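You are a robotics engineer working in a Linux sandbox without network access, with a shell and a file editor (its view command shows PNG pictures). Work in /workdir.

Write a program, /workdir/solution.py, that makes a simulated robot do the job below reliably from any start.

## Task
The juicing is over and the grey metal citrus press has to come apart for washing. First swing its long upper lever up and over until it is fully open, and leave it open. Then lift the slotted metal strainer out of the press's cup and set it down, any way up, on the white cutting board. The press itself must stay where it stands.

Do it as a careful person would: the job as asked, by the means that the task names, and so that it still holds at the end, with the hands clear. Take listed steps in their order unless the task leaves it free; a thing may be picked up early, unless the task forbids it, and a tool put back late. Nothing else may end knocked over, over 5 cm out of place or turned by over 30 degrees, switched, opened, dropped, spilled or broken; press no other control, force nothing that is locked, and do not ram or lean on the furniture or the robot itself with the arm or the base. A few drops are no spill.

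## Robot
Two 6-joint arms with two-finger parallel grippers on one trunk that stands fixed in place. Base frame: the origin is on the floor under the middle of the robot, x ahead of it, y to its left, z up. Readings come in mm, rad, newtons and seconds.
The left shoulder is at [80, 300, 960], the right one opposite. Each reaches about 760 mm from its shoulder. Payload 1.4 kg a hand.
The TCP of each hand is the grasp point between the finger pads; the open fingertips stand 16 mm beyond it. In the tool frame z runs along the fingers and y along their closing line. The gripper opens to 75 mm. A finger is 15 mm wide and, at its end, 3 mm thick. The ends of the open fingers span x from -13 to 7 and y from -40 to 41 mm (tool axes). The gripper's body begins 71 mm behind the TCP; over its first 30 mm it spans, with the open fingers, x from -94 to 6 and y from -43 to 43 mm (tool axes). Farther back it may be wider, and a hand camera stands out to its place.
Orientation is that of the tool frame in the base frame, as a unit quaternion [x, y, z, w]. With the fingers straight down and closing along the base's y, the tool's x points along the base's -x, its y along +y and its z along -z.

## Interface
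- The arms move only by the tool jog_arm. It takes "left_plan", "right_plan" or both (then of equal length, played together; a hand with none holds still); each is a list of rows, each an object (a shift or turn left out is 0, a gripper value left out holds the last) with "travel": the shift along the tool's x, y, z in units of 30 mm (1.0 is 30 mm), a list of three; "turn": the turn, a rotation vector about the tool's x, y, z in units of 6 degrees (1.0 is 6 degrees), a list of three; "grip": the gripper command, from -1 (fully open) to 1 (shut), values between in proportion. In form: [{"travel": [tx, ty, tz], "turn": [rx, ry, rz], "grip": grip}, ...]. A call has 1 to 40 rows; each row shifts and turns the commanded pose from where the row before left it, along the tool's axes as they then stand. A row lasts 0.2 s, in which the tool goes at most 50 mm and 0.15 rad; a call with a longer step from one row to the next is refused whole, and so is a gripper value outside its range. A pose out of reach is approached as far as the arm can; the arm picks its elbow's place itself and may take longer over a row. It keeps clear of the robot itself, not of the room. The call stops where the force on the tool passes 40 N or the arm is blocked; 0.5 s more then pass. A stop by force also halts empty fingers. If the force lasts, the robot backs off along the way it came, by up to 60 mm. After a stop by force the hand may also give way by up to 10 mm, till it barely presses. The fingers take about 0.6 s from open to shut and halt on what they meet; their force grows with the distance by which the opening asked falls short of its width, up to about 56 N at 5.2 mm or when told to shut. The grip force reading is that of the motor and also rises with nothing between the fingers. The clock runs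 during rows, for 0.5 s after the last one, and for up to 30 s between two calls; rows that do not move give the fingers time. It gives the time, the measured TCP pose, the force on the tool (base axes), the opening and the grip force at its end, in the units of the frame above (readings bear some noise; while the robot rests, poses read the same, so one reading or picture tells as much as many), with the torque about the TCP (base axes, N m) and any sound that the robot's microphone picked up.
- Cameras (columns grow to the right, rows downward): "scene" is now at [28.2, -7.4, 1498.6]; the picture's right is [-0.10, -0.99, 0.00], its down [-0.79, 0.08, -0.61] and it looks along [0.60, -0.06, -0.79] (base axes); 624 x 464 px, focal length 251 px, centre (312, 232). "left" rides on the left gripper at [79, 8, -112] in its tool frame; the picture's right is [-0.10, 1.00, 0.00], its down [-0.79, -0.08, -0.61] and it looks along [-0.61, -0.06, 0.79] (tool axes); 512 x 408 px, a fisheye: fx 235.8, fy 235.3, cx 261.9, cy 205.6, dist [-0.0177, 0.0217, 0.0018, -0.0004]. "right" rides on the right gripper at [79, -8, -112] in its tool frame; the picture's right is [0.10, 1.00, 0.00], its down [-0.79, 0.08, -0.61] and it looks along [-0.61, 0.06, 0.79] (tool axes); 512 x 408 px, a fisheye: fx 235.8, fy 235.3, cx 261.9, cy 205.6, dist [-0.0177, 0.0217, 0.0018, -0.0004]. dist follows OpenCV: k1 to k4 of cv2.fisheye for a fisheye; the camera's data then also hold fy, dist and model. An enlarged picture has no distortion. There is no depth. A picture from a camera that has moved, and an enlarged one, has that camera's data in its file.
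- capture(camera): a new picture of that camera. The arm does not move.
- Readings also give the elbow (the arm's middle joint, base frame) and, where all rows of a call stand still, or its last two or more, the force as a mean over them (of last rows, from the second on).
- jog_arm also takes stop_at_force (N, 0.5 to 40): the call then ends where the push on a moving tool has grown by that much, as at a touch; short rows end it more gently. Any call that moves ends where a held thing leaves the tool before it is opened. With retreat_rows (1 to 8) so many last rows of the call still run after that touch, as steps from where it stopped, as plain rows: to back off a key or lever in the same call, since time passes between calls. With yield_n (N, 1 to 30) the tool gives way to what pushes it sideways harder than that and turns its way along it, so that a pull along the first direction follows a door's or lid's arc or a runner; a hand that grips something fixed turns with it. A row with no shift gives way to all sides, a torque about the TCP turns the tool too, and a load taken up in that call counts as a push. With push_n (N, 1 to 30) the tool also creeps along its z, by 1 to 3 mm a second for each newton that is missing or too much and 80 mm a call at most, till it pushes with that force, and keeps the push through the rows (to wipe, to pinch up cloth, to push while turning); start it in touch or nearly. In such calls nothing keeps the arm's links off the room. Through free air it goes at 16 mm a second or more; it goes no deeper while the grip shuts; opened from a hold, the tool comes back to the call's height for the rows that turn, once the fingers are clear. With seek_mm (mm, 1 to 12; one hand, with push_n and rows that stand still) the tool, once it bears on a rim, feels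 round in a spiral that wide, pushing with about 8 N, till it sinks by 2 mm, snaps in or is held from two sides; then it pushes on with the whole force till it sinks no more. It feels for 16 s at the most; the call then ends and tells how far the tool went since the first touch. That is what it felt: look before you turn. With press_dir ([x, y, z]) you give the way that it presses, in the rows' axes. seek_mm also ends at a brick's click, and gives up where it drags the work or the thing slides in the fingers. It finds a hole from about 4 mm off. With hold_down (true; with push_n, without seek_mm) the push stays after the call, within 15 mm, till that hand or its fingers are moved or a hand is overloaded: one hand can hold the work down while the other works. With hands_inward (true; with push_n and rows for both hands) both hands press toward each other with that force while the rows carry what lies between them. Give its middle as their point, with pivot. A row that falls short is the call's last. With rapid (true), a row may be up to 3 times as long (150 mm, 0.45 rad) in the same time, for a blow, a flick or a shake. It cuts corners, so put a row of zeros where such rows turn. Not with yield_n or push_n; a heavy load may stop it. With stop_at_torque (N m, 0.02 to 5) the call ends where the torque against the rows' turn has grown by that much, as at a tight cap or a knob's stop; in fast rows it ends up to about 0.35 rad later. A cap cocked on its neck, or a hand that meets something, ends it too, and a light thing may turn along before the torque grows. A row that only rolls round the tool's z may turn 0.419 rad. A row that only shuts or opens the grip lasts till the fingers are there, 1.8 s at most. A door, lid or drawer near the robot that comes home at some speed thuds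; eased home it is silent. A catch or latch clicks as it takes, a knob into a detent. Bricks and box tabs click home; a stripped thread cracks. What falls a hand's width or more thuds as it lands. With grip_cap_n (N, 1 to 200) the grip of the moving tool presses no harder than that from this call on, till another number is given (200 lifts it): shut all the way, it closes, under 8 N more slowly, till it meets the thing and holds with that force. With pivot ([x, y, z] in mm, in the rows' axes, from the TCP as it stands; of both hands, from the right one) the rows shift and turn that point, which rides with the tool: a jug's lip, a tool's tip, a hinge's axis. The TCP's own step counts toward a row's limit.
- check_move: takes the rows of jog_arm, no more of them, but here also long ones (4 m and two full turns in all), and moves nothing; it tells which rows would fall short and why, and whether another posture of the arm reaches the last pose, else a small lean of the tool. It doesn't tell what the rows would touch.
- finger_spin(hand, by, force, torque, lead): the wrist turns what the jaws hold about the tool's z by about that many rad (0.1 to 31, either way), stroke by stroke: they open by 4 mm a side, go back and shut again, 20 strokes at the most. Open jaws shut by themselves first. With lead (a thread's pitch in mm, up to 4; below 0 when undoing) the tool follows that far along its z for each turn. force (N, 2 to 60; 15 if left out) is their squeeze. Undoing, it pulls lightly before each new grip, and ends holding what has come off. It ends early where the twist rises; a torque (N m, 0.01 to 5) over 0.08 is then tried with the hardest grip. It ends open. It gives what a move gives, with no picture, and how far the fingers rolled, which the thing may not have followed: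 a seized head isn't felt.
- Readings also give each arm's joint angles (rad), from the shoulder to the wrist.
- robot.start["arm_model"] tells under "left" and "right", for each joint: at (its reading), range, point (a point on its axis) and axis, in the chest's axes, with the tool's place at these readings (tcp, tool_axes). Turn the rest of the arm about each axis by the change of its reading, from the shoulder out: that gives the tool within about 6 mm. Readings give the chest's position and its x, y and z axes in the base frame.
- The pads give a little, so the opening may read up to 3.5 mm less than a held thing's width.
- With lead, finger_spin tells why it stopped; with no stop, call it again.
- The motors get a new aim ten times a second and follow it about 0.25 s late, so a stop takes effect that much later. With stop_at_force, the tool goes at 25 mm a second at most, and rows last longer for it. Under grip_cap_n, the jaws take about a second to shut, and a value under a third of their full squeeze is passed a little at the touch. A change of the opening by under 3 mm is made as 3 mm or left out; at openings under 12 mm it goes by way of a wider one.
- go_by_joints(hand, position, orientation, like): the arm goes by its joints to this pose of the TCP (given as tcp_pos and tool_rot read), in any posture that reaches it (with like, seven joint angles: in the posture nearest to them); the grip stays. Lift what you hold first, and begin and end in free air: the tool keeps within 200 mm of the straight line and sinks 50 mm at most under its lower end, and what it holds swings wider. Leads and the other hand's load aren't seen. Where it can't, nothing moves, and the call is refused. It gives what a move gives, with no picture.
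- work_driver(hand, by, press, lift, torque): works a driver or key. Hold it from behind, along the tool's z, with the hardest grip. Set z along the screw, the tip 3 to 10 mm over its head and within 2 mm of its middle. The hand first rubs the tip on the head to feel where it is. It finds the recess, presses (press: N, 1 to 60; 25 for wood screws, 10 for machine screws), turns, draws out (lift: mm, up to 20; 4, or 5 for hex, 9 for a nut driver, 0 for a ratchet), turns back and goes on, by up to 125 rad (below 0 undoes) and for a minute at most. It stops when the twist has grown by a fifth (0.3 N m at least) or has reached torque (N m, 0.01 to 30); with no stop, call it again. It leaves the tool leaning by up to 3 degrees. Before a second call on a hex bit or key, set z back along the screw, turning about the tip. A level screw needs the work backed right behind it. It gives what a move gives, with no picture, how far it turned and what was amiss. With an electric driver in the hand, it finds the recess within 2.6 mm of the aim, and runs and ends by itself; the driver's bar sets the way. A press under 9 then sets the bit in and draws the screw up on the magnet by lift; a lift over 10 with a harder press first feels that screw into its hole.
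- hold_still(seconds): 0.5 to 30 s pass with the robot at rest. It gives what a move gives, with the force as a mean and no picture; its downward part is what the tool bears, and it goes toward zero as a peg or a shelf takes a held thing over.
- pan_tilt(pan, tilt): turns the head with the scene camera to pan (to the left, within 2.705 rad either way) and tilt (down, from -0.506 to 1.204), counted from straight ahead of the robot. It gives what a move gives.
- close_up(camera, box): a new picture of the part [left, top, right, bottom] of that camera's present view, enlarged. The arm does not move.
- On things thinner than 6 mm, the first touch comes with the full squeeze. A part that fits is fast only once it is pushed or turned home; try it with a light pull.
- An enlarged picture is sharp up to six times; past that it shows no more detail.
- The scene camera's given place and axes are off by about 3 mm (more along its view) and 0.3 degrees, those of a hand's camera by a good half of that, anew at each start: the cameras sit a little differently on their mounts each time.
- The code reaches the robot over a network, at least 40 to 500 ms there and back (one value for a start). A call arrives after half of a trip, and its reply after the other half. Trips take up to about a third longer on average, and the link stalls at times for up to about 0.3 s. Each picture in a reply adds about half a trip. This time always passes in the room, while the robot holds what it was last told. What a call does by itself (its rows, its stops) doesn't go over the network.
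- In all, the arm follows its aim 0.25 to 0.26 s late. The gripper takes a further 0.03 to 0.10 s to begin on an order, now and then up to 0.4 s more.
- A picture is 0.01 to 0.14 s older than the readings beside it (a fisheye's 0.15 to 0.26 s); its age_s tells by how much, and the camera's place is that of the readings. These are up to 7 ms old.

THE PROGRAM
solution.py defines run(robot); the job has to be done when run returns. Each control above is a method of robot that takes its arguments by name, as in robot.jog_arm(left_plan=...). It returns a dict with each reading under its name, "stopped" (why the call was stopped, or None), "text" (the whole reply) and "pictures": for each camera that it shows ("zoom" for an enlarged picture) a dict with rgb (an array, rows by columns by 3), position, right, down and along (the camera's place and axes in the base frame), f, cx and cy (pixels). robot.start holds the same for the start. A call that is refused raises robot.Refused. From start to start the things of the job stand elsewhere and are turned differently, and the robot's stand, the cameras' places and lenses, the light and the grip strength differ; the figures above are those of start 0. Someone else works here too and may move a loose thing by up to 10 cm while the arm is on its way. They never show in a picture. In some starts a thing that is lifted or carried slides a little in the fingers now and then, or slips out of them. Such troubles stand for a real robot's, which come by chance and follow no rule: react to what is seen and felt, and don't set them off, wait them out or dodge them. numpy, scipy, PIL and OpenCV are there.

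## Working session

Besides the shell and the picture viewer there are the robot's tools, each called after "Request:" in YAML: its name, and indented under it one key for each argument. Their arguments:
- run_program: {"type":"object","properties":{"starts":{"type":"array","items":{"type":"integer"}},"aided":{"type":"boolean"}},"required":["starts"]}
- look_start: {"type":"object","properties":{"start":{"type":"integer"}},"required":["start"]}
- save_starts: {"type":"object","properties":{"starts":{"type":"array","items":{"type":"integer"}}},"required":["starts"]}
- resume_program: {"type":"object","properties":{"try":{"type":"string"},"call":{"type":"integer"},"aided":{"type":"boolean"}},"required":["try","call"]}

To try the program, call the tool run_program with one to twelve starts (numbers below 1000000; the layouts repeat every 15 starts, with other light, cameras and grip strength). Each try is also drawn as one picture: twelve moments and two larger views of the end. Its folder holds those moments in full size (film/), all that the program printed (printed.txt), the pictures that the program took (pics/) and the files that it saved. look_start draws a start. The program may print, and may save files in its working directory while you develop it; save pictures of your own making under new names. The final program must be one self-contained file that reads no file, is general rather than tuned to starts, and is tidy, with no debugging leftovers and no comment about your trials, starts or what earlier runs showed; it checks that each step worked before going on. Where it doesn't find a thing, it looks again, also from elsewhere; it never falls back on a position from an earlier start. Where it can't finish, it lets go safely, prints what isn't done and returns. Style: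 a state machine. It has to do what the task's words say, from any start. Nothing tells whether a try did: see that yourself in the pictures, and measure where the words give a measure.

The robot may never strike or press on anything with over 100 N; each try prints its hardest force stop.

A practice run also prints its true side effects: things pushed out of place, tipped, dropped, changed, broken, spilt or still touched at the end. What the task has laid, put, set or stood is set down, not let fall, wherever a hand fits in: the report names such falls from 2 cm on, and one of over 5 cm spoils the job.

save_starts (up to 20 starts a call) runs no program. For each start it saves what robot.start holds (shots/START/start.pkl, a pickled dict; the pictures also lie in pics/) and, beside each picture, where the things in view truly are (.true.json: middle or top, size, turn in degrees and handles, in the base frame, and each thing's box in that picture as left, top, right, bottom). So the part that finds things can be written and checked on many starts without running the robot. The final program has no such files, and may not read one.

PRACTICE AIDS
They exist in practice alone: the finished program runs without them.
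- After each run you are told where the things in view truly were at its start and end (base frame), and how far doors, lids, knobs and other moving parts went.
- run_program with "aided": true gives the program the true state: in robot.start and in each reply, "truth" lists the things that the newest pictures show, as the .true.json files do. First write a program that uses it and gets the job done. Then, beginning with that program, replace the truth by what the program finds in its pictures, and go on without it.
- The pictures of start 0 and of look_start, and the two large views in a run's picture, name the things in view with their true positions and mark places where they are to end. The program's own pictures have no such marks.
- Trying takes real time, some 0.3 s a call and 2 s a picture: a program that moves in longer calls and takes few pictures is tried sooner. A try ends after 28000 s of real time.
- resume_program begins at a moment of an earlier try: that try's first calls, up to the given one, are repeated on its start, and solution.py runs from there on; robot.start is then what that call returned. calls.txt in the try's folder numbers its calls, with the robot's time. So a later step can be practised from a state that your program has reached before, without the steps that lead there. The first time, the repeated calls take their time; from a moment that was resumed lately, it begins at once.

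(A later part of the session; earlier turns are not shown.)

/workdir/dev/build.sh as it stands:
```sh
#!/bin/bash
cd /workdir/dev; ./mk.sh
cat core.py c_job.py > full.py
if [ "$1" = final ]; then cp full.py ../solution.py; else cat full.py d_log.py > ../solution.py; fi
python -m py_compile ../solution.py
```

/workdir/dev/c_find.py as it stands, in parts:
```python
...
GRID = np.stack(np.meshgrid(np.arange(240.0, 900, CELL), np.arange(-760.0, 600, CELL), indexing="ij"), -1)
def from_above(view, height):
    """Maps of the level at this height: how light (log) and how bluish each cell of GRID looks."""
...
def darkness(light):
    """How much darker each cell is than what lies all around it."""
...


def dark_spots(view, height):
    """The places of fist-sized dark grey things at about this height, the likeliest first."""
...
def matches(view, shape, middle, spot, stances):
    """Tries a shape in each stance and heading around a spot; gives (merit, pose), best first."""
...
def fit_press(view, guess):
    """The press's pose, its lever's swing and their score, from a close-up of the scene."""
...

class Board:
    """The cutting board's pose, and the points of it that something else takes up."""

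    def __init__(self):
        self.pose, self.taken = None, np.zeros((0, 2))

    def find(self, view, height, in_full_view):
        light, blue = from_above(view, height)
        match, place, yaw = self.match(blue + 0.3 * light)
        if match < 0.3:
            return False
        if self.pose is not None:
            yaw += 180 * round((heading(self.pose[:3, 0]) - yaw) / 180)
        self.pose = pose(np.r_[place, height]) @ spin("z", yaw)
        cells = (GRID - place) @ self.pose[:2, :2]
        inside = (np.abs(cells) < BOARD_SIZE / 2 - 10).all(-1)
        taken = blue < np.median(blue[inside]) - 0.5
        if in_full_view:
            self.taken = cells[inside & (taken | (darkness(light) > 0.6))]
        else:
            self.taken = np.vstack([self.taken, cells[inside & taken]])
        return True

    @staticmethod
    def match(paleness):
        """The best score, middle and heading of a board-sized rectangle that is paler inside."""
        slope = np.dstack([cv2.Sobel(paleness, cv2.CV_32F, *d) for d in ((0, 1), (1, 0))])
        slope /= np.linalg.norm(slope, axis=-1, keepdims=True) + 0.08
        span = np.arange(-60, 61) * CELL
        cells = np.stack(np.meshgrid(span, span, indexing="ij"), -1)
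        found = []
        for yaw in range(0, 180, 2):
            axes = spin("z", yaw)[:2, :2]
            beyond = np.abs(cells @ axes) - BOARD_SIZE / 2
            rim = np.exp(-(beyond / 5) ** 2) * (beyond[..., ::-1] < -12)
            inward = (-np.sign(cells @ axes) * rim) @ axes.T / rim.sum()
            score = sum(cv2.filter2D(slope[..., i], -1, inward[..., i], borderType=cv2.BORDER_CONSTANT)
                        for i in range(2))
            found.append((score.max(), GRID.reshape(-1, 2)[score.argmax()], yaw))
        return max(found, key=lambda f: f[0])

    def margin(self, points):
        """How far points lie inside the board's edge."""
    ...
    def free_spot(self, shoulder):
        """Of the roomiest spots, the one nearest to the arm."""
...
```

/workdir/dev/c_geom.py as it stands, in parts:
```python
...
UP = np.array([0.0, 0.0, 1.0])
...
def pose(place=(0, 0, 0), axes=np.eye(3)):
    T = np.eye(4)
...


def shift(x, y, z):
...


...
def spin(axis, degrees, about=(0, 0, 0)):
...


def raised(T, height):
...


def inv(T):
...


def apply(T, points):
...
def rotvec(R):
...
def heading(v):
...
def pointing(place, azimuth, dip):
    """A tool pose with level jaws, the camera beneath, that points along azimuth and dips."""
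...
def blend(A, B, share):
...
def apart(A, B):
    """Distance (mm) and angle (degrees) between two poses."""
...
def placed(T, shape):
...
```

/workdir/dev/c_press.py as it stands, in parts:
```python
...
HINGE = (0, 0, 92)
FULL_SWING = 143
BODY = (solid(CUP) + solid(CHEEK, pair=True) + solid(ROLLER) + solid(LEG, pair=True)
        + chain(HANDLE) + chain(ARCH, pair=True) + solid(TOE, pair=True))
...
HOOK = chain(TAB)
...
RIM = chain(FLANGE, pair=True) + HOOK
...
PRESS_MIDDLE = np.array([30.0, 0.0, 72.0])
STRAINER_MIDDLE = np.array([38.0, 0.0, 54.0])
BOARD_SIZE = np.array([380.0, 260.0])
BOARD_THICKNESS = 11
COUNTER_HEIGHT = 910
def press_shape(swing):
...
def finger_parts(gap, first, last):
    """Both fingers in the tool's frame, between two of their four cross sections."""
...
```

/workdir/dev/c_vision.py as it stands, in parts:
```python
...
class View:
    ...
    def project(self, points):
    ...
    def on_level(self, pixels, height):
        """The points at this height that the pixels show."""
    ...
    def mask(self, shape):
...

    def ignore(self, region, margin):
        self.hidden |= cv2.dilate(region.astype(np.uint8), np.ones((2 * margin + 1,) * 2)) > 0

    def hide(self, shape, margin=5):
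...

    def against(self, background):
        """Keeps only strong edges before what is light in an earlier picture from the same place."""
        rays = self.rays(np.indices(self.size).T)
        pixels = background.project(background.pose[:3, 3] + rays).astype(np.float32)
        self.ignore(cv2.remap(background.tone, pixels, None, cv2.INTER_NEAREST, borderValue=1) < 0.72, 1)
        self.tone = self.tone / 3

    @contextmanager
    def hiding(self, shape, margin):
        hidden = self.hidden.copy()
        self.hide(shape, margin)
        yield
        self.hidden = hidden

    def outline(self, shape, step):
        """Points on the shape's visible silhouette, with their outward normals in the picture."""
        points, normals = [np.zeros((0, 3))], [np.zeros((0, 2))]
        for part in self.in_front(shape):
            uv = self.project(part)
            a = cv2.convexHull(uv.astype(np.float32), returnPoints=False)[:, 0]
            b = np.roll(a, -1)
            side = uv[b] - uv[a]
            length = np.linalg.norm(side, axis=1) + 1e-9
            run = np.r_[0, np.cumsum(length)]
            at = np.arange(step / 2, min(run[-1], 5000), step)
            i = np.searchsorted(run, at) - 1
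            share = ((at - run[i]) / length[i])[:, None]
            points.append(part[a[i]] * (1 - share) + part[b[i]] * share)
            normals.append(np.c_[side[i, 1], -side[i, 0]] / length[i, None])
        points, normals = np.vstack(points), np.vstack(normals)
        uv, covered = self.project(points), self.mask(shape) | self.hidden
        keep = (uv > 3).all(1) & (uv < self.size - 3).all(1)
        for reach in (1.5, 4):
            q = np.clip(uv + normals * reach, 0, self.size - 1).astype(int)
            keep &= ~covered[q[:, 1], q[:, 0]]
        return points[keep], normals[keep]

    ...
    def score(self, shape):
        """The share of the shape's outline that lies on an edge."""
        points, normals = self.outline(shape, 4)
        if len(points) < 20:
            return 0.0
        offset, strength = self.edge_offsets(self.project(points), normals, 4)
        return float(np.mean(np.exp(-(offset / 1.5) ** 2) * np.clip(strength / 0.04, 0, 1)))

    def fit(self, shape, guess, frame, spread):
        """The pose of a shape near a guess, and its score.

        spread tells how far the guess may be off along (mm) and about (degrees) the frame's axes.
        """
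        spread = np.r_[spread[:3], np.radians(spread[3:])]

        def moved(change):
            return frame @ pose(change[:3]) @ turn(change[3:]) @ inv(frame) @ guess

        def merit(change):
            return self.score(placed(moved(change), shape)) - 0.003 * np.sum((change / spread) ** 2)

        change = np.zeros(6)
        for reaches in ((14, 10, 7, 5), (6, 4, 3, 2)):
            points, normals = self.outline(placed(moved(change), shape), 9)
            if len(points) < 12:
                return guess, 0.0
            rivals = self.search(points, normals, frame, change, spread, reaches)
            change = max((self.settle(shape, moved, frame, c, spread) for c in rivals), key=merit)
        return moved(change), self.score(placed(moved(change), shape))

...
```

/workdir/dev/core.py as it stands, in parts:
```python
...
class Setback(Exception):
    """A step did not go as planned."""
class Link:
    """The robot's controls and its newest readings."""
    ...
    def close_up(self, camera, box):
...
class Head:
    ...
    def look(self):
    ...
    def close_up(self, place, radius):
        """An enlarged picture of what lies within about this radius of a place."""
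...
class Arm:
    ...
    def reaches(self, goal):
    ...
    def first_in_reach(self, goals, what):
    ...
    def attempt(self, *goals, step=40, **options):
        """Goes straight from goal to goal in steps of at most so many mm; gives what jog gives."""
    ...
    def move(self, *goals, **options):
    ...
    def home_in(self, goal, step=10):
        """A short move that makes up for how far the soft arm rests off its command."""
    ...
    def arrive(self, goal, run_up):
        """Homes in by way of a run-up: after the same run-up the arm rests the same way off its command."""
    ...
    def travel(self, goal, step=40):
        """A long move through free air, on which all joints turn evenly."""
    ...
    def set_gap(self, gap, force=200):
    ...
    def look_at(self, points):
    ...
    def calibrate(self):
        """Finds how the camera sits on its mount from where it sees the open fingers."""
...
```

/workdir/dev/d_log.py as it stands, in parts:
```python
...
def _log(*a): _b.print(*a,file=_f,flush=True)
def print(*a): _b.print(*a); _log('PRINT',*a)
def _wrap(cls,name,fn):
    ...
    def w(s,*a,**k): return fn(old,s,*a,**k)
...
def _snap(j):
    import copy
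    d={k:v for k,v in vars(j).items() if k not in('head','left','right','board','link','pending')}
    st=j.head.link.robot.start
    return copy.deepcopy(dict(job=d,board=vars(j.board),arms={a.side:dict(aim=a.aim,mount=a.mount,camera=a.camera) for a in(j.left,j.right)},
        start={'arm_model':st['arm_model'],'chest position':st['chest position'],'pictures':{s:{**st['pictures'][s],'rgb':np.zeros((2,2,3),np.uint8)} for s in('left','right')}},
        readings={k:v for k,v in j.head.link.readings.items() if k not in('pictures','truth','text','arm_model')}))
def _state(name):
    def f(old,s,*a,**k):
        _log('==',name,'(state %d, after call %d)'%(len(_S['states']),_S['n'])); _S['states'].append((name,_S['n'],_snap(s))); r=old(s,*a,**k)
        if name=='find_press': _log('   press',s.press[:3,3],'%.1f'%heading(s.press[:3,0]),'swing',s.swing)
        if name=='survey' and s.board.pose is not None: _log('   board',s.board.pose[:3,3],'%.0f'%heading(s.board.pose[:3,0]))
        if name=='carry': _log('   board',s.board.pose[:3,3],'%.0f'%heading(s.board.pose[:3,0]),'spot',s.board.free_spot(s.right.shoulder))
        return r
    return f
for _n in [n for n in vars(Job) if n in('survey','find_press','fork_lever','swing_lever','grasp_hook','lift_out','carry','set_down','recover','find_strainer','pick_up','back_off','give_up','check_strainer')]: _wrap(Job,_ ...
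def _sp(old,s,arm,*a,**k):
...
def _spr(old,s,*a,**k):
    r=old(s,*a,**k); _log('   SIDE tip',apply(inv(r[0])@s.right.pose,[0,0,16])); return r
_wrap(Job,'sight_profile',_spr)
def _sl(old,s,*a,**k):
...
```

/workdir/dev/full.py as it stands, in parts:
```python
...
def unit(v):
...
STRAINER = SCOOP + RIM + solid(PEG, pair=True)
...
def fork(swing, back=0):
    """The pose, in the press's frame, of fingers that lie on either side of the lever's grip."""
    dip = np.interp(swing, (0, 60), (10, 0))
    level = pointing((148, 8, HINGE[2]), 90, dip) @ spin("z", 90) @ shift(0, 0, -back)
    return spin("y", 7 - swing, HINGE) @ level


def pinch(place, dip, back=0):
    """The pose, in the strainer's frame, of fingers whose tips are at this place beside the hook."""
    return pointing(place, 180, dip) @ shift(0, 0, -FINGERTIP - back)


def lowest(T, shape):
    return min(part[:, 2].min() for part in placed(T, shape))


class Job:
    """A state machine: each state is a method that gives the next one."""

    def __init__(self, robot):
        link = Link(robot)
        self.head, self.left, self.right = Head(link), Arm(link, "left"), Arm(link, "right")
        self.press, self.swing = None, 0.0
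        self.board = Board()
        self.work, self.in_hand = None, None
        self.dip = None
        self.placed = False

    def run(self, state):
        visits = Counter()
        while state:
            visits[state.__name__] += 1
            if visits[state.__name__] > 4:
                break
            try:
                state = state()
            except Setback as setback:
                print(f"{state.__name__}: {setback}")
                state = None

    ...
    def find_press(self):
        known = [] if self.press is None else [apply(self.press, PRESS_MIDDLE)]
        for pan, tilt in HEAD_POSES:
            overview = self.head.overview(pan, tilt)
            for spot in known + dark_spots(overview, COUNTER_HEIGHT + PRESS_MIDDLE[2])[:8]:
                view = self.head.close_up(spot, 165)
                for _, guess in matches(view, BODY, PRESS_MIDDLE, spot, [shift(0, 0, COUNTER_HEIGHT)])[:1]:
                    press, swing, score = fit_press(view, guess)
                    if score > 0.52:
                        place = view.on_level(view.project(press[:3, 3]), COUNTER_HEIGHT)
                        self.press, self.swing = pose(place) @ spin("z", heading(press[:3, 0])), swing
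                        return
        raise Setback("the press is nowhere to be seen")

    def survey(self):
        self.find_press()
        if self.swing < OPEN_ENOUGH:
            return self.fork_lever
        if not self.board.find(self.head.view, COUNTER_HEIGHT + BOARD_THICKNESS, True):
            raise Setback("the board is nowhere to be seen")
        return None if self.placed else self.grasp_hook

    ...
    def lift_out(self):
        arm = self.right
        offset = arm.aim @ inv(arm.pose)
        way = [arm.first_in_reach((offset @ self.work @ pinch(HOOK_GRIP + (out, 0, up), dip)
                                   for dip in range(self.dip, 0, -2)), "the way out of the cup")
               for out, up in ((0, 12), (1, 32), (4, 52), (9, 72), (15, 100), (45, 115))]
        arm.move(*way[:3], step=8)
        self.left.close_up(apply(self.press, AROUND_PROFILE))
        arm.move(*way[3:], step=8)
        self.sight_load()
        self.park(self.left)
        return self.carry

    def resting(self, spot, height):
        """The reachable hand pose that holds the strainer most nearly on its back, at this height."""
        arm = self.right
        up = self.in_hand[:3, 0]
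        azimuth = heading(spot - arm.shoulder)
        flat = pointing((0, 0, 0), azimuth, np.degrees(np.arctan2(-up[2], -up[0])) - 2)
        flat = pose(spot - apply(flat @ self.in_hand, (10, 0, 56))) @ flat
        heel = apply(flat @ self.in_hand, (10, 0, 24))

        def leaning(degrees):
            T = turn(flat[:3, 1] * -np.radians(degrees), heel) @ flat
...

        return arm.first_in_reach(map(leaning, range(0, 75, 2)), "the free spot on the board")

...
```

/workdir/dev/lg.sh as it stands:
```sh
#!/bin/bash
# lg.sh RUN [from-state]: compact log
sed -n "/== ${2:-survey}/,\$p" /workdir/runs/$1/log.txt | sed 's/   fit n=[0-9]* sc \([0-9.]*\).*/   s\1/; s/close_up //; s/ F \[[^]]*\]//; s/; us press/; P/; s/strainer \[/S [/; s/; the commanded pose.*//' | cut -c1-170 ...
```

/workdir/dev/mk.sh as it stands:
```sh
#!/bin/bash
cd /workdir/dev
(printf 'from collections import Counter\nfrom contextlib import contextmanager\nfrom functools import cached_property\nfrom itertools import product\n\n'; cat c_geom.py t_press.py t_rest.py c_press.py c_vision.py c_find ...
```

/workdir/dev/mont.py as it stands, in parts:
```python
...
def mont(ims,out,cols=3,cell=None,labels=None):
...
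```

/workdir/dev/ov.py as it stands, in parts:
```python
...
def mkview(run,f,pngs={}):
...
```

View /tmp/m.png

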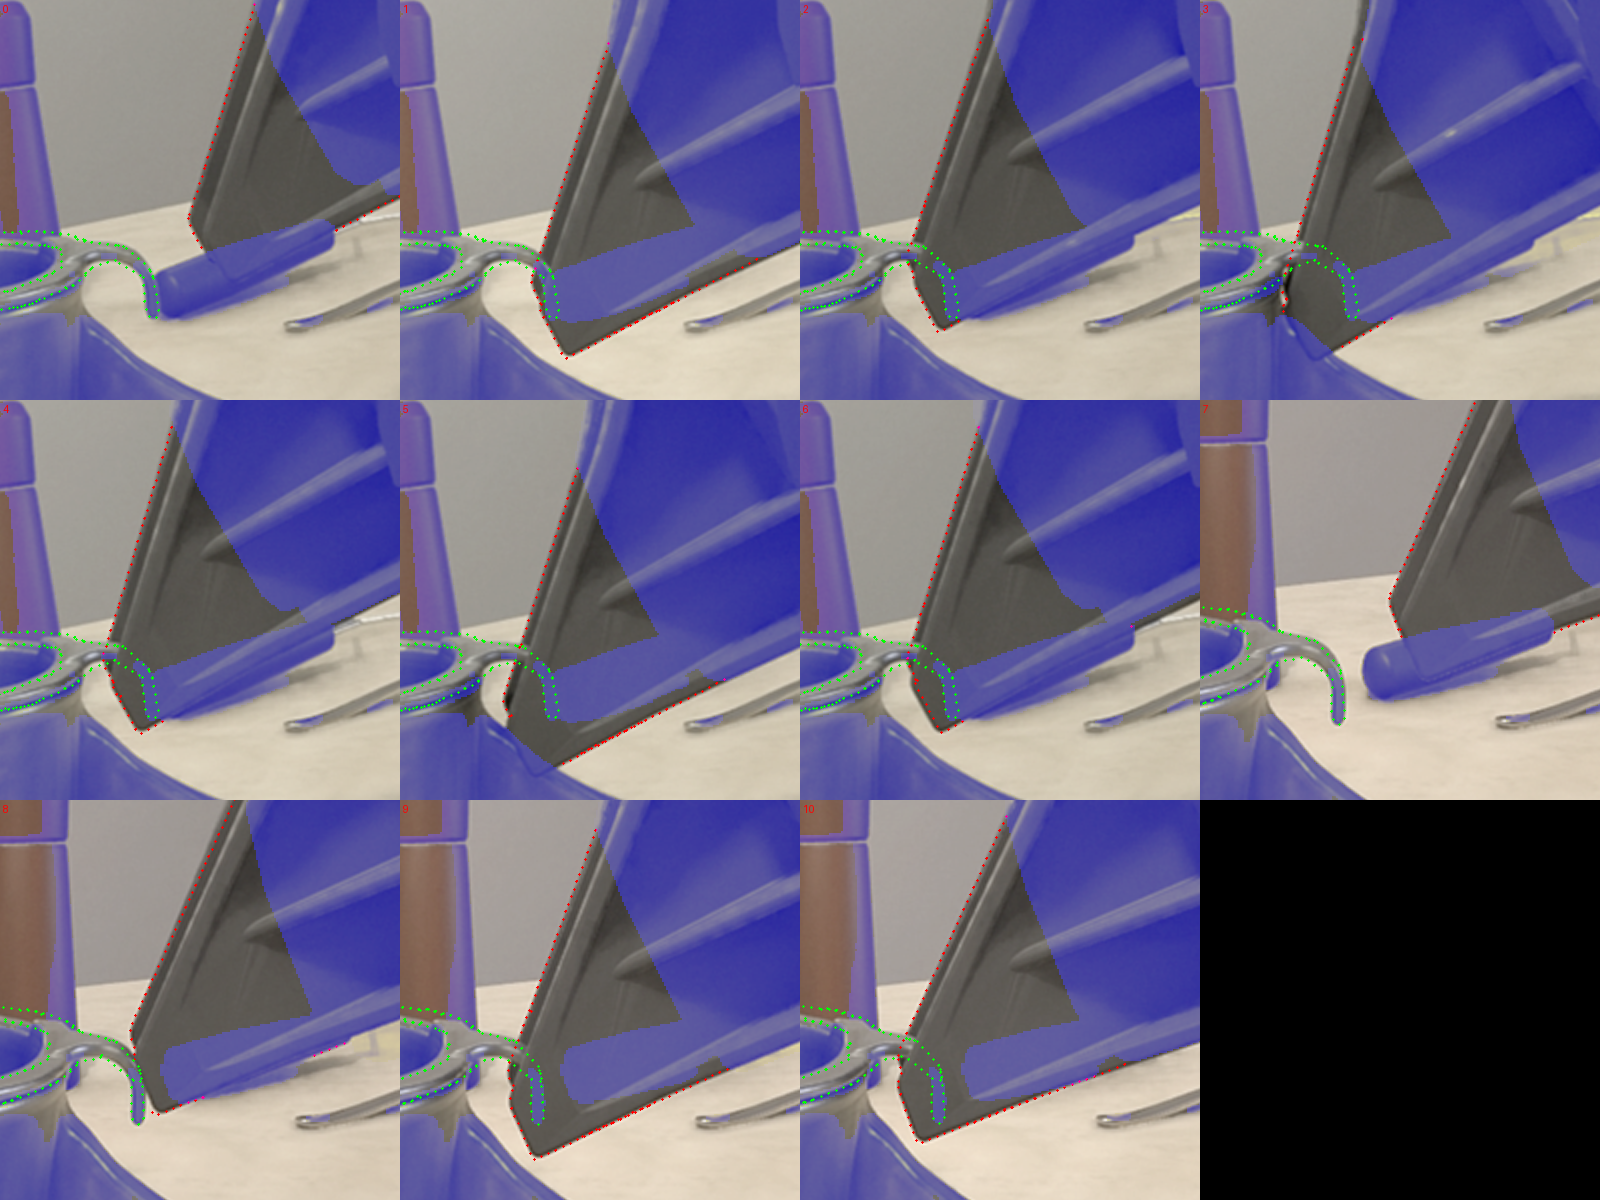

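```bash
cd /workdir/dev; export OMP_NUM_THREADS=1; cat > st.py <<'E'
from full import *
from scipy.optimize import minimize
np.set_printoptions(suppress=True,precision=2)
P=np.vstack(STRAINER)
for com in ([36,0,56],[33,0,55],[40,0,60]):
    Q=P-com; H=ConvexHull(Q); out=[]
    rng=np.random.default_rng(0); cnt=Counter()
    for k in range(300):
        d=unit(rng.normal(size=3))
        for it in range(600):
            h=Q@d; w=np.exp((h-h.max())/0.15); g=w@Q/w.sum(); g-=d*(g@d); d=unit(d-g*0.0015*(1 if it<450 else .1))
        d[1]=abs(d[1])
        for o in out:
            if o[0]@d>0.985: o[2]+=1; break
        else: out.append([d,(Q@d).max(),1])
    print(com)
    for o in sorted(out,key=lambda o:-o[2]): print('  ',o[0],round(o[1],1),o[2])
E
python st.py; grep -h "strainer" ../runs/0{03,04,05,06,07,08,10,11,12,13,14}*/log.txt 2>/dev/null | grep -o "strainer \[[^]]*\] y[-0-9]* t[0-9]*" | sort | uniq -c | sort -k1 -n -r | head -20; ls ../runs/016_start5 ../runs/016_start5/film; ls /workdir
```

```text
[36, 0, 56]
   [ 0.72  0.   -0.69] 22.6 155
   [-1.    0.   -0.03] 25.3 84
   [0.15 0.   0.99] 31.5 61
[33, 0, 55]
   [ 0.72  0.   -0.7 ] 24.1 148
   [-1.    0.   -0.03] 22.3 91
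   [0.15 0.   0.99] 32.9 61
[40, 0, 60]
   [ 0.72  0.   -0.69] 22.5 151
   [0.15 0.   0.99] 26.9 76
   [-1.    0.   -0.03] 29.4 73
     24 strainer [578, 73, 962] y63 t0
     20 strainer [528, 73, 962] y63 t0
     19 strainer [578, 73, 962] y65 t0
      8 strainer [578, 73, 962] y64 t0
      6 strainer [578, 74, 964] y65 t2
      6 strainer [578, 73, 963] y65 t1
      4 strainer [578, 74, 963] y64 t1
      2 strainer [579, 74, 963] y65 t1
      2 strainer [579, 73, 964] y66 t2
      2 strainer [579, 72, 987] y65 t3
      2 strainer [578, 73, 965] y64 t4
      2 strainer [578, 73, 964] y64 t2
      2 strainer [575, 71, 981] y64 t8
      1 strainer [579, 77, 973] y65 t4
      1 strainer [578, 73, 963] y64 t1
      1 strainer [578, 72, 981] y65 t9
      1 strainer [577, 76, 984] y65 t5
      1 strainer [577, 73, 963] y64 t1
      1 strainer [577, 72, 981] y65 t9
../runs/016_start5:
calls.txt
film
film.png
fits.pkl
log.txt
pics
printed.txt
solution.py
states.pkl

../runs/016_start5/film:
00_0s.png
01_10s.png
02_25s.png
03_35s.png
04_43s.png
05_57s.png
06_70s.png
07_83s.png
08_99s.png
09_104s.png
10_118s.png
11_119s.png
__pycache__
dev
pics
runs
shots
solution.py
start0
```

```bash
cd /workdir/dev; export OMP_NUM_THREADS=1; python - <<'E'
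from ov import *
ims=[]
for run in ('015_start18','015_start4','016_start5','016_start7'):
    P=[p for p in sorted(glob.glob(f'../runs/{run}/pics/*scene.png')) if '/000_' not in p]
    ims.append(np.array(Image.open(P[-2]).convert('RGB')))
mont(ims,'/tmp/m.png',2,(624,464))
E
```

```text
(no output)
```

View /tmp/m.png

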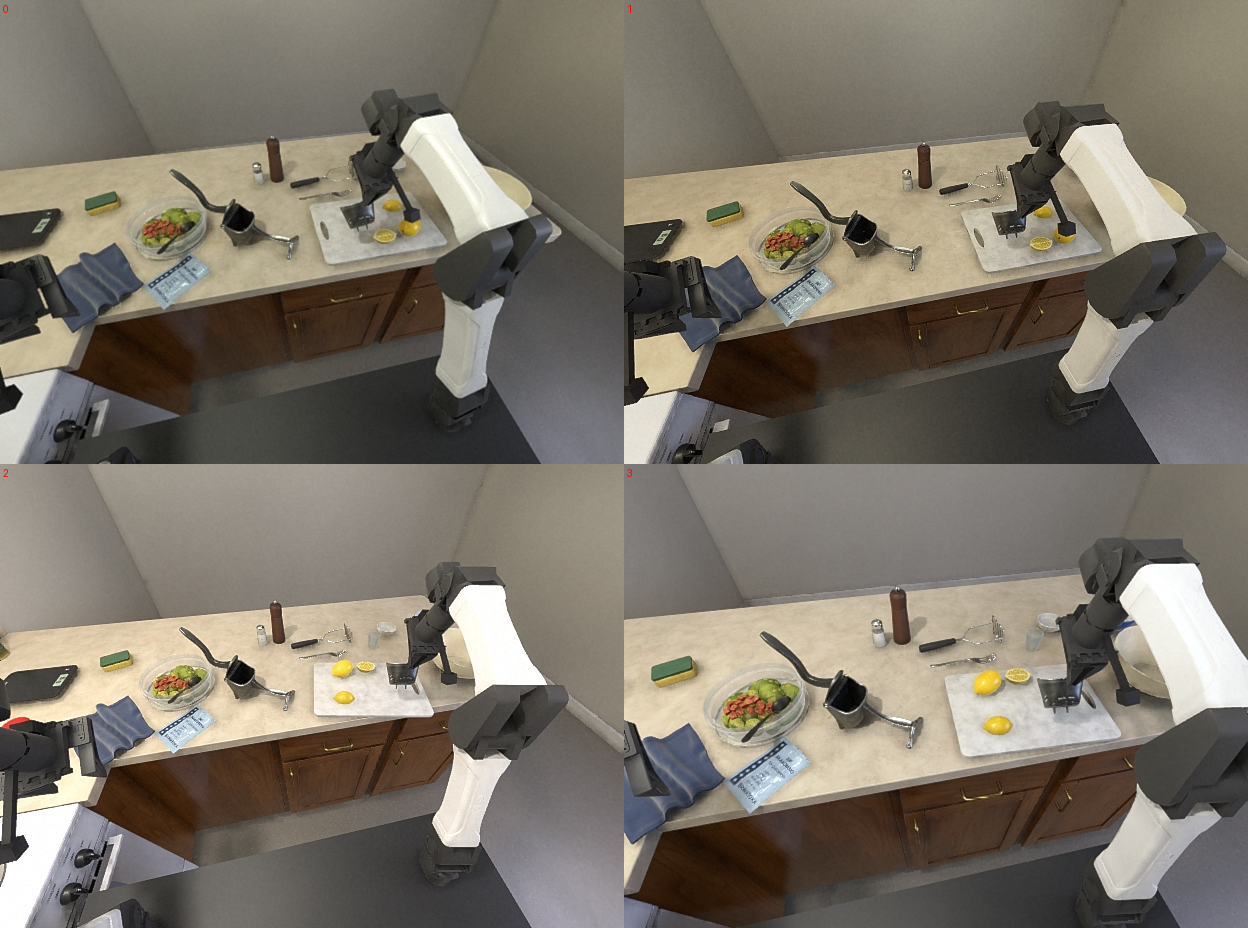

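```bash
cd /workdir/dev; export OMP_NUM_THREADS=1; cp c_job.py old_job1.py; cat > c_job.py <<'E'


# ---------------------------------------------------------------- the job

PARKED = {"left": pointing((300, 380, 1075), 15, 62), "right": pointing((250, -490, 1060), -45, 70)}
HEAD_POSES = [(-0.2, 0.82), (0.2, 0.9), (-0.6, 0.8)]
OPEN_ENOUGH = FULL_SWING - 3.5
MOST_VISITS = 6
FINGERTIP = 16
HOOK_GRIP = np.array([71.3, 0.0, 72.0])
HOOK_DIP = 22
WATCHING = pointing((72, -220, 120), 90, 28) @ shift(-79, -8, 112)
AROUND_CUP = [(0, 45, 100), (0, -45, 100), (10, 40, 0), (10, -40, 0), (15, 0, 150), (120, 0, 30)]
AROUND_HANDLES = [(0, 45, 100), (0, -45, 100), (10, -40, 0), (65, 0, 125), (190, 45, 0), (190, -45, 0),
                  (190, 0, 80)]
AROUND_PROFILE = list(product((-15, 125), (0,), (5, 135)))
AROUND_STRAINER = list(product((0, 80), (-55, 55), (5, 98)))
# For each way up: where the fingertips can take a lying strainer, their closing line and opening.
PICKS = {"back": [((70, 0, 73), (0, 1, 0), 30)],
         "dome": [((27, 36 * side, 58), (0.08, side, -0.15), 34) for side in (1, -1)],
         "rim": [((17, 13.8 * side, 21), (0, 1, 0), 18) for side in (1, -1)]}


def fork(swing, back=0):
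    """The pose, in the press's frame, of fingers that lie on either side of the lever's grip."""
    dip = np.interp(swing, (0, 60), (10, 0))
    level = pointing((148, 8, HINGE[2]), 90, dip) @ spin("z", 90) @ shift(0, 0, -back)
    return spin("y", 7 - swing, HINGE) @ level


def pinch(place, dip):
    """The pose, in the strainer's frame, of fingers whose tips are at this place beside the hook."""
    return pointing(place, 180, dip) @ shift(0, 0, -FINGERTIP)


def drawn_back(hand, distance):
    return hand @ shift(0, 0, -distance)


def fingertips(hand, frame):
    return apply(inv(frame) @ hand, (0, 0, FINGERTIP))


class Job:
    """A state machine: each state is a method that gives the next one.

    The arms do not lie quite where they are read, so a hand works by what its own camera sees:
    self.work is the pose of the thing in work as that hand finds it.
    """

    def __init__(self, robot):
        link = Link(robot)
        self.head, self.left, self.right = Head(link), Arm(link, "left"), Arm(link, "right")
        self.board = Board()
        self.press, self.swing = None, 0.0
        self.strainer, self.way_up, self.out_of_cup = None, "back", False
        self.profile, self.backdrop, self.seat, self.hook_grip = None, None, np.eye(4), HOOK_GRIP
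        self.work, self.in_hand = None, None

    def run(self, state):
        visits = Counter()
        while state:
            visits[state.__name__] += 1
            if visits[state.__name__] > MOST_VISITS * (3 if state in (self.survey, self.back_off) else 1):
                state = self.give_up
            try:
                state = state()
            except Setback as setback:
                print(f"{state.__name__}: {setback}")
                state = self.back_off

    # ---- looking

    def find_press(self):
        known = [] if self.press is None else [apply(self.press, PRESS_MIDDLE)]
        for pan, tilt in HEAD_POSES:
            overview = self.head.overview(pan, tilt)
            for spot in known + dark_spots(overview, COUNTER_HEIGHT + PRESS_MIDDLE[2])[:8]:
                view = self.head.close_up(spot, 165)
                for _, guess in matches(view, BODY, PRESS_MIDDLE, spot, [shift(0, 0, COUNTER_HEIGHT)])[:1]:
                    press, swing, score = fit_press(view, guess)
                    if score > 0.52:
                        place = view.on_level(view.project(press[:3, 3]), COUNTER_HEIGHT)
                        self.press, self.swing = pose(place) @ spin("z", heading(press[:3, 0])), swing
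                        return
        raise Setback("the press is nowhere to be seen")

    def overviews(self):
        """The head's present picture, then new ones from its other poses."""
        yield self.head.view
        for pan, tilt in HEAD_POSES[::-1]:
            yield self.head.overview(pan, tilt)

    def find_board(self):
        if not any(self.board.find(overview) for overview in self.overviews()):
            raise Setback("the board is nowhere to be seen")

    def find_strainer(self):
        """Looks for the strainer on the board and the counter, first near where it was last."""
        last = apply(self.press if self.strainer is None else self.strainer, STRAINER_MIDDLE)
        for overview in self.overviews():
            spots = [spot for spot in dark_spots(overview, COUNTER_HEIGHT + 35)
                     if not overview.covers(placed(self.press, BODY), spot)]
            for spot in sorted(spots, key=lambda spot: np.linalg.norm(spot - last))[:5]:
                level = COUNTER_HEIGHT + BOARD_THICKNESS * (self.board.margin(spot) > 0)
                strainer, way_up, score = fit_strainer(self.head.close_up(spot, 90), spot, level)
                if score > 0.55:
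                    self.strainer, self.way_up = strainer, way_up
                    return True
        return False

    def sight(self, arm, shape, guess, around, what):
        """A thing's pose as this hand's camera sees it."""
        view = arm.look_at(apply(guess, around))
        spread = (7, 7, 7, 3.5, 3.5, 3.5)
        found = [view.fit(shape, guess, arm.pose, spread)]
        if found[0][1] < 0.48:
            found += [view.fit(shape, view.pose @ spin(axis, degrees) @ inv(view.pose) @ guess, arm.pose, spread)
                      for axis, degrees in product("xy", (-4, 4))]
        seen, score = max(found, key=lambda f: f[1])
        if score < 0.42:
            raise Setback(f"the {what} is not where it was seen before")
        return seen

    def sight_press(self, arm, guess, around):
        return self.sight(arm, press_shape(self.swing) + placed(self.seat, HOOK), guess, around, "press")

    def sight_hook(self, guess, from_the_side=True):
        """The seated strainer's pose for the right hand; the side view gives its depth and height."""
        arm = self.right
        strainer = self.sight_press(arm, guess @ inv(self.seat), AROUND_CUP) @ self.seat
        if from_the_side:
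            hand = self.profile @ inv(strainer) @ arm.pose
            view = self.left.look_at(apply(self.profile, AROUND_PROFILE))
            view.against(self.backdrop)
            view.hide(placed(hand, finger_parts(arm.gap, 2, 3)), 2)
            seen, score = view.fit(finger_parts(arm.gap, 0, 2), hand, drawn_back(hand, -FINGERTIP),
                                   (4, 0.3, 4, 0.3, 1, 0.3))
            if score > 0.6:
                error = fingertips(hand, self.profile) - fingertips(seen, self.profile)
                strainer = strainer @ pose(error * (1, 0, 1))
        return strainer

    def sight_lying(self, guess, _):
        return self.sight(self.right, STRAINER, guess, AROUND_STRAINER, "strainer")

    def sight_load(self):
        """Checks that the strainer is still held and renews its pose in the hand, where it may slide."""
        arm = self.right
        if not self.holding():
            raise Setback("the strainer has slipped out of the fingers")
        view = arm.look_at(apply(arm.pose @ self.in_hand, AROUND_STRAINER))
        tip = drawn_back(arm.pose, 4 - FINGERTIP)
        guesses = [tip @ spin("y", slide) @ inv(tip) @ arm.pose @ self.in_hand for slide in range(-20, 41, 10)]
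        seen, score = max((view.fit(STRAINER, guess, tip, (2, 2, 2, 3, 4, 3)) for guess in guesses),
                          key=lambda f: f[1])
        if score > 0.45:
            self.in_hand = inv(arm.pose) @ seen

    # ---- helpers for moving

    def holding(self):
        return self.in_hand is not None and self.right.gap > 1

    def park(self, arm):
        if apart(arm.pose, PARKED[arm.side])[0] > 25:
            if arm.pose[2, 3] < COUNTER_HEIGHT + 90:
                arm.move(raised(arm.aim, COUNTER_HEIGHT + 95 - arm.pose[2, 3]))
            arm.travel(PARKED[arm.side])

    def close_in(self, grip, sight, stops, tolerance):
        """Brings the right fingers to a grip on the strainer by these stops, with a look after each."""
        arm = self.right
        run_up = arm.run_up(self.work @ grip)
        for number, back in enumerate(stops + (0,) * 7):
            goal = drawn_back(self.work @ grip, back)
            arm.arrive(blend(arm.pose, goal, 0.7) if number > len(stops) else goal, run_up)
            self.work = sight(self.work, back < 25)
            miss = np.abs(fingertips(arm.pose, self.work) - fingertips(grip, np.eye(4))) / tolerance
            if miss.max() < 1 + 0.25 * max(number - len(stops) - 2, 0):
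                return
        raise Setback("the fingers do not settle at their grip")

    def take_hold(self):
        arm = self.right
        arm.set_gap(0)
        self.in_hand = inv(arm.pose) @ self.work
        if not self.holding():
            raise Setback("the fingers have missed the strainer")

    def resting(self, spot, height):
        """The reachable hand pose that holds the strainer this high over a spot, nearly as it will lie."""
        arm = self.right
        up = self.in_hand[:3, :3] @ WAYS_UP[self.way_up][2, :3]
        flat = np.degrees(np.arctan2(-up[2], -up[0])) % 360

        def hand(dip):
            T = pointing((0, 0, 0), heading(spot - arm.shoulder), dip)
            T = pose(spot - apply(T @ self.in_hand, STRAINER_MIDDLE)) @ T
            return raised(T, spot[2] + height - lowest(T @ self.in_hand, STRAINER))

        return arm.first_in_reach(map(hand, np.arange(max(flat, 50), 30, -2)), "the free spot on the board")

    def best_pick(self):
        """The grip on the lying strainer, and its opening, that the right arm can take most squarely."""
        arm, picks = self.right, []
        azimuth = heading(self.strainer[:3, 3] - arm.shoulder)
        for (place, line, gap), aside, dip, flip in product(PICKS[self.way_up], range(-90, 91, 30),
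                                                            range(90, 45, -5), (1, -1)):
            along = pointing((0, 0, 0), azimuth + aside, dip)[:3, 2]
            line = self.strainer[:3, :3] @ unit(line) * flip
            x = unit(np.cross(line, along))
            hand = drawn_back(pose(apply(self.strainer, place), np.c_[x, np.cross(along, x), along]), FINGERTIP)
            picks.append((3 * abs(line @ along) + np.radians(90 - dip) + 0.1 * (x @ self.strainer[:3, 2] > 0),
                          hand, gap))
        press = cKDTree(np.vstack(placed(self.press, press_shape(self.swing))))
        for _, hand, gap in sorted(picks, key=lambda p: p[0]):
            clear = press.query(np.vstack(placed(hand, finger_parts(gap, 0, 3))))[0].min() > 12
            if clear and arm.reaches(hand) and arm.reaches(drawn_back(hand, 60)):
                return inv(self.strainer) @ hand, gap
        raise Setback("the strainer lies out of reach")

    # ---- states

    def get_ready(self):
        for arm in (self.left, self.right):
            self.park(arm)
            arm.calibrate()
        return self.survey

    def survey(self):
        """With the hands out of the way, sees what is left to do."""
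        self.find_press()
        if self.swing < OPEN_ENOUGH:
            return self.fork_lever
        self.find_board()
        if not (self.out_of_cup and self.find_strainer()):
            return self.watch_hook
        if self.board.margin(apply(self.strainer, STRAINER_MIDDLE)) < 35:
            return self.pick_up
        print("The lever is open and the strainer lies on the board.")
        return None

    def fork_lever(self):
        arm = self.left
        arm.set_gap(34)
        arm.travel(raised(self.press @ fork(self.swing, 75), 70))
        self.work = self.sight_press(arm, self.press, AROUND_HANDLES)
        for back in (70, 40):
            arm.home_in(self.work @ fork(self.swing, back), step=20)
            self.work = self.sight_press(arm, self.work, AROUND_HANDLES)
        arm.home_in(self.work @ fork(self.swing))
        arm.set_gap(23)
        return self.swing_lever

    def swing_lever(self):
        arm, end = self.left, FULL_SWING - 1
        arm.move(*[self.work @ fork(swing) for swing in np.linspace(self.swing, end, 38)[1:]])
        arm.set_gap(55)
        arm.move(self.work @ fork(end, 50), raised(self.work @ fork(end, 100), 20), step=20)
        self.park(arm)
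        return self.survey

    def watch_hook(self):
        """The left camera takes the side view of the strainer's hook that will guide the right hand."""
        arm, shape = self.left, press_shape(self.swing)
        arm.set_gap(75)
        arm.travel(self.press @ WATCHING)
        press = self.sight_press(arm, self.press, AROUND_PROFILE)
        view = self.backdrop = arm.look_at(apply(press, AROUND_PROFILE))
        press, _ = view.fit(shape + RIM, press, press @ pose(HOOK_GRIP), (2, 1, 2, 0.5, 1, 0.5))
        view.hide(placed(press, shape), 2)
        for lift in (0, 8, 16, 24):
            guess = press @ shift(0, 0, lift)
            self.profile, score = view.fit(STRAINER, guess, guess @ pose(HOOK_GRIP), (2, 0.5, 3, 0.5, 2, 0.5))
            if score > 0.55:
                self.seat, self.hook_grip, self.out_of_cup = inv(press) @ self.profile, HOOK_GRIP, False
                return self.reach_hook
        self.out_of_cup = True
        raise Setback("the strainer is not in the cup")

    def reach_hook(self):
        arm, strainer = self.right, self.press @ self.seat
        arm.set_gap(22)
        arm.travel(raised(drawn_back(strainer @ pinch(HOOK_GRIP, 15), 80), 55))
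        self.work = self.sight_hook(strainer, False)
        self.close_in(pinch(self.hook_grip, HOOK_DIP), self.sight_hook, (45, 20, 7), (1.0, 1.8, 1.8))
        return self.pinch_hook

    def pinch_hook(self):
        """A light pinch tells by its width whether the pads lie on the hook's straight part."""
        arm = self.right
        for _ in range(3):
            arm.set_gap(0, 15)
            if 8 < arm.gap < 11.3:
                break
            self.hook_grip = self.hook_grip + (1.2 * np.sign(arm.gap - 10), 0, 0)
            arm.set_gap(22)
            self.close_in(pinch(self.hook_grip, HOOK_DIP), self.sight_hook, (), (1.0, 1.8, 1.8))
        self.take_hold()
        self.way_up = "back"
        return self.lift_out

    def lift_out(self):
        arm = self.right
        offset = arm.aim @ inv(arm.pose)
        arm.move(*[arm.first_in_reach((offset @ self.work @ pinch(self.hook_grip + (out, 0, up), dip)
                                       for dip in range(HOOK_DIP, 0, -2)), "the way out of the cup")
                   for out, up in ((0, 12), (1, 32), (4, 52), (9, 72), (15, 100), (45, 115))], step=8)
        self.sight_load()
        self.out_of_cup = True
        return self.carry

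    def pick_up(self):
        """Takes up a strainer that has come to lie off the board."""
        arm = self.right
        grip, gap = self.best_pick()
        arm.set_gap(gap)
        hand = self.strainer @ grip
        arm.travel(arm.first_in_reach((raised(drawn_back(hand, 60), up) for up in (40, 20, 0)), "the strainer"))
        self.work = self.sight_lying(self.strainer, False)
        self.close_in(grip, self.sight_lying, (35, 15), (2.5, 2.5, 2.5))
        arm.set_gap(0, 15)
        self.take_hold()
        arm.move(raised(arm.aim, 20), step=8)
        arm.travel(self.resting(apply(self.work, STRAINER_MIDDLE) * (1, 1, 0) + UP * COUNTER_HEIGHT, 90), step=15)
        self.sight_load()
        return self.carry

    def carry(self):
        arm = self.right
        self.park(self.left)
        arm.travel(self.resting(self.board.free_spot(arm.shoulder), 85), step=30)
        self.board.follow(self.head.look())
        self.sight_load()
        return self.set_down

    def set_down(self):
        arm = self.right
        spot = self.board.free_spot(arm.shoulder)
        arm.travel(self.resting(spot, 35), step=15)
        self.sight_load()
        goal = self.resting(spot, 0)
        arm.home_in(blend(self.resting(spot, 22), goal, 0.5), step=6)
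        arm.home_in(raised(goal, -6), step=4)
        clear = self.resting(spot, 50)
        self.let_go()
        arm.travel(clear, step=15)
        self.park(arm)
        return self.survey

    def let_go(self):
        arm = self.right
        if self.in_hand is not None:
            self.strainer, self.in_hand = arm.pose @ self.in_hand, None
        arm.set_gap(max(arm.gap, 34))

    def withdraw(self):
        """Opens both hands, draws them back along their fingers and parks them."""
        self.let_go()
        self.left.set_gap(max(self.left.gap, 55))
        for arm in (self.right, self.left):
            if apart(arm.pose, PARKED[arm.side])[0] > 25:
                way = [goal for goal in (drawn_back(arm.pose, 40), raised(drawn_back(arm.pose, 70), 30))
                       if arm.reaches(goal)]
                arm.attempt(*way, step=15)
                self.park(arm)

    def lower_load(self):
        """Lowers a held strainer until what lies beneath bears it."""
        if self.holding():
            arm = self.right
            height = lowest(arm.pose @ self.in_hand, STRAINER) - COUNTER_HEIGHT
            if not self.out_of_cup:
                height = (arm.pose @ self.in_hand)[2, 3] - self.work[2, 3]
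            arm.attempt(raised(arm.pose, -height), step=5, stop_at_force=12)

    def back_off(self):
        """After a setback: a strainer that is safely held goes on its way, else all begins with a new look."""
        if self.holding() and self.out_of_cup:
            return self.carry
        self.lower_load()
        self.withdraw()
        return self.survey

    def give_up(self):
        try:
            self.lower_load()
            self.withdraw()
        except Setback as setback:
            print(f"The hands could not be parked: {setback}")
        if self.swing < OPEN_ENOUGH:
            print("Not done: the lever is not fully open.")
        print("Not done: the strainer has not been seen lying on the board.")
        return None


def run(robot):
    job = Job(robot)
    job.run(job.get_ready)
E
python - <<'E'
s=open('c_press.py').read()
s=s.replace('''BOARD_SIZE =''','''WAYS_UP = {"back": spin("y", -88), "dome": spin("y", 46), "rim": spin("y", 171)}
BOARD_SIZE =''')
open('c_press.py','w').write(s)
s=open('c_geom.py').read()
s=s.rstrip('\n')+'''


def lowest(T, shape):
    return min(part[:, 2].min() for part in placed(T, shape))

'''
open('c_geom.py','w').write(s)
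s=open('c_vision.py').read()
a=s.index('    @contextmanager'); b=s.index('    def outline')
s=s[:a]+s[b:]
s=s.replace('''    def ignore(self''','''    def covers(self, shape, point):
        x, y = np.clip(self.project(point), 0, self.size - 1).astype(int)
        return self.mask(shape)[y, x]

    def ignore(self''')
open('c_vision.py','w').write(s)
s=open('c_find.py').read()
s=s.replace('''class Board:''','''def fit_strainer(view, spot, level):
    """The pose of a strainer that lies near a spot on this level, its way up and their score."""
    found = []
    for way_up, stance in WAYS_UP.items():
        stance = raised(stance, level - lowest(stance, STRAINER))
        for _, guess in matches(view, STRAINER, STRAINER_MIDDLE, spot, [stance])[:2]:
            frame = pose(apply(guess, STRAINER_MIDDLE))
            strainer, score = view.fit(STRAINER, guess, frame, (5, 5, 2, 2, 2, 5))
            found.append((strainer, way_up, score))
    return max(found, key=lambda f: f[2], default=(None, None, 0.0))


class Board:''')
a=s.index('    def find(self, view, height'); b=s.index('    @staticmethod')
s=s[:a]+'''    def find(self, view):
        """Finds the board and what lies on it, in a picture with no arm before it."""
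        light, blue = from_above(view, COUNTER_HEIGHT + BOARD_THICKNESS)
        found = self.match(blue + 0.3 * light)
        if found is not None:
            self.pose = found
            self.taken = self.cells(self.yellow(blue) | (darkness(light) > 0.6))
        return found is not None

    def follow(self, view):
        """Follows the board, and the fruit on it, if they have been moved since."""
        light, blue = from_above(view, COUNTER_HEIGHT + BOARD_THICKNESS)
        found = self.match(blue + 0.3 * light)
        for candidate in [] if found is None else [found, found @ spin("z", 180)]:
            distance, angle = apart(self.pose, candidate)
            if 20 < distance < 140 and angle < 40:
                self.pose = candidate
        self.taken = np.vstack([self.taken, self.cells(self.yellow(blue))])

    def inside(self):
        return self.margin(np.dstack([GRID, 0 * GRID[..., 0]])) > 10

    def yellow(self, blue):
        return blue < np.median(blue[self.inside()]) - 0.5

    def cells(self, chosen):
        return (GRID[chosen & self.inside()] - self.pose[:2, 3]) @ self.pose[:2, :2]

'''+s[b:]
s=s.replace('''        """The best score, middle and heading of a board-sized rectangle that is paler inside."""''','''        """The pose of a board-sized rectangle that is paler inside, or None."""''')
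s=s.replace('''        return max(found, key=lambda f: f[0])

    def margin''','''        score, place, yaw = max(found, key=lambda f: f[0])
        return shift(*place, COUNTER_HEIGHT + BOARD_THICKNESS) @ spin("z", yaw) if score > 0.3 else None

    def margin''')
open('c_find.py','w').write(s)
s=open('mk.sh').read().replace('from contextlib import contextmanager\\n','')
open('mk.sh','w').write(s)
s=open('d_log.py').read()
s=s.replace("'grasp_hook','lift_out'","'watch_hook','reach_hook','pinch_hook','lift_out'")
s=s.replace("""    r=old(s,*a,**k); _log('   SIDE tip',apply(inv(r[0])@s.right.pose,[0,0,16])); return r
_wrap(Job,'sight_profile',_spr)""","""    r=old(s,*a,**k); _log('   TIP',apply(inv(r)@s.right.pose,[0,0,16])); return r
_wrap(Job,'sight_hook',_spr); _wrap(Job,'sight_lying',_spr)""")
s=s.replace("        if name=='carry':","""        if name=='watch_hook': _log('   seat',apply(s.seat,HOOK_GRIP)-HOOK_GRIP,np.degrees(rotvec(s.seat[:3,:3])))
        if name=='find_strainer' and r: _log('   strainer',apply(s.strainer,[44.5,0,52]),s.way_up,'%.0f'%heading(s.strainer[:3,1]))
        if name=='carry':""")
s=s.replace("if k not in('head','left','right','board','link','pending')","if k not in('head','left','right','board','link','pending','backdrop')")
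open('d_log.py','w').write(s)
E
./build.sh; cat > t4.py <<'E'
from ov import *
for run in sys.argv[1:]:
    F=pickle.load(open(f'../runs/{run}/fits.pkl','rb')); f=[f for f in F if f[0]==10][0]; view=mkview(run,f); press=f[8]; shape=press_shape(143)
    press,sc = view.fit(shape + RIM, press, press @ pose(HOOK_GRIP), (2, 1, 2, 0.5, 1, 0.5))
    view.hide(placed(press, shape), 2)
    for lift in (0, 8, 16, 24):
        guess = press @ shift(0, 0, lift)
        P, score = view.fit(STRAINER, guess, guess @ pose(HOOK_GRIP), (2, 0.5, 3, 0.5, 2, 0.5))
        print(run,lift,len(view.outline(placed(P,STRAINER),9)[0]),round(score,2),(apply(inv(press)@P,HOOK_GRIP)-HOOK_GRIP).round(1),np.degrees(rotvec((inv(press)@P)[:3,:3])).round(1))
E
python t4.py 016_start5 016_start7
```

```text
016_start5 0 30 0.61 [-0.1 -0.   0.3] [-0.2 -2.7  0.1]
016_start5 8 28 0.63 [-0.2 -0.   0.6] [-0.2 -3.1  0.1]
016_start5 16 29 0.63 [-0.3 -0.1  0.8] [-0.2 -3.4  0.1]
016_start5 24 54 0.19 [ 1.   0.  34.4] [-0.   1.8 -0. ]
016_start7 0 30 0.48 [ 0.3  0.  -0.1] [-0.2 -2.   0.1]
016_start7 8 29 0.51 [ 0.2 -0.   0.4] [-0.2 -2.5  0.1]
016_start7 16 31 0.39 [ 0.5 -0.1  0.6] [-0.1 -1.9  0.1]
016_start7 24 42 0.07 [-0.6 -0.  17.8] [-0.1 -1.7  0. ]
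```

```bash
cd /workdir/dev; export OMP_NUM_THREADS=1; sed -i 's/if len(points) < 12:/if len(points) < 8:/; s/if len(points) < 20:/if len(points) < 15:/' c_vision.py; ./build.sh; sed -i 's/view.fit(STRAINER, guess, guess @ pose(HOOK_GRIP), (2, 0.5, 3, 0.5, 2, 0.5))/view.fit(HOOK, guess, guess @ pose(HOOK_GRIP), (2, 0.3, 3, 0.3, 0.5, 0.3))/; s/placed(P,STRAINER)/placed(P,HOOK)/' t4.py; python t4.py 016_start5 016_start7
```

```text
016_start5 0 17 0.74 [0.  0.  0.4] [ 0. -0. -0.]
016_start5 8 17 0.67 [-0.1 -0.   0.6] [ 0. -0. -0.]
016_start5 16 16 0.32 [-1.7 -0.   4.6] [-0.  0.  0.]
016_start5 24 18 0.02 [ 0.3 -0.  22.6] [0. 0. 0.]
016_start7 0 17 0.81 [ 0.1 -0.   0.3] [0. 0. 0.]
016_start7 8 18 0.79 [ 0.1 -0.   0.5] [-0. -0.  0.]
016_start7 16 17 0.43 [-0.1 -0.   1.7] [-0. -0.  0.]
016_start7 24 18 0.11 [-0. -0. 24.] [ 0. -0. -0.]
```

```bash
cd /workdir/dev; export OMP_NUM_THREADS=1; sed -i 's/for lift in (0, 8, 16, 24):/for lift in (0, 10, 20, 30):/; s/view.fit(STRAINER, guess, guess @ pose(HOOK_GRIP), (2, 0.5, 3, 0.5, 2, 0.5))/view.fit(HOOK, guess, guess @ pose(HOOK_GRIP), (2, 0.3, 3, 0.3, 0.5, 0.3))/' c_job.py; sed -i 's/^sed -n "\/== ${2:-survey}/sed -n "\/== ${2:-survey}/' lg.sh; ./build.sh; python -m pyflakes full.py 2>/dev/null | head
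```

```text
(no output)
```

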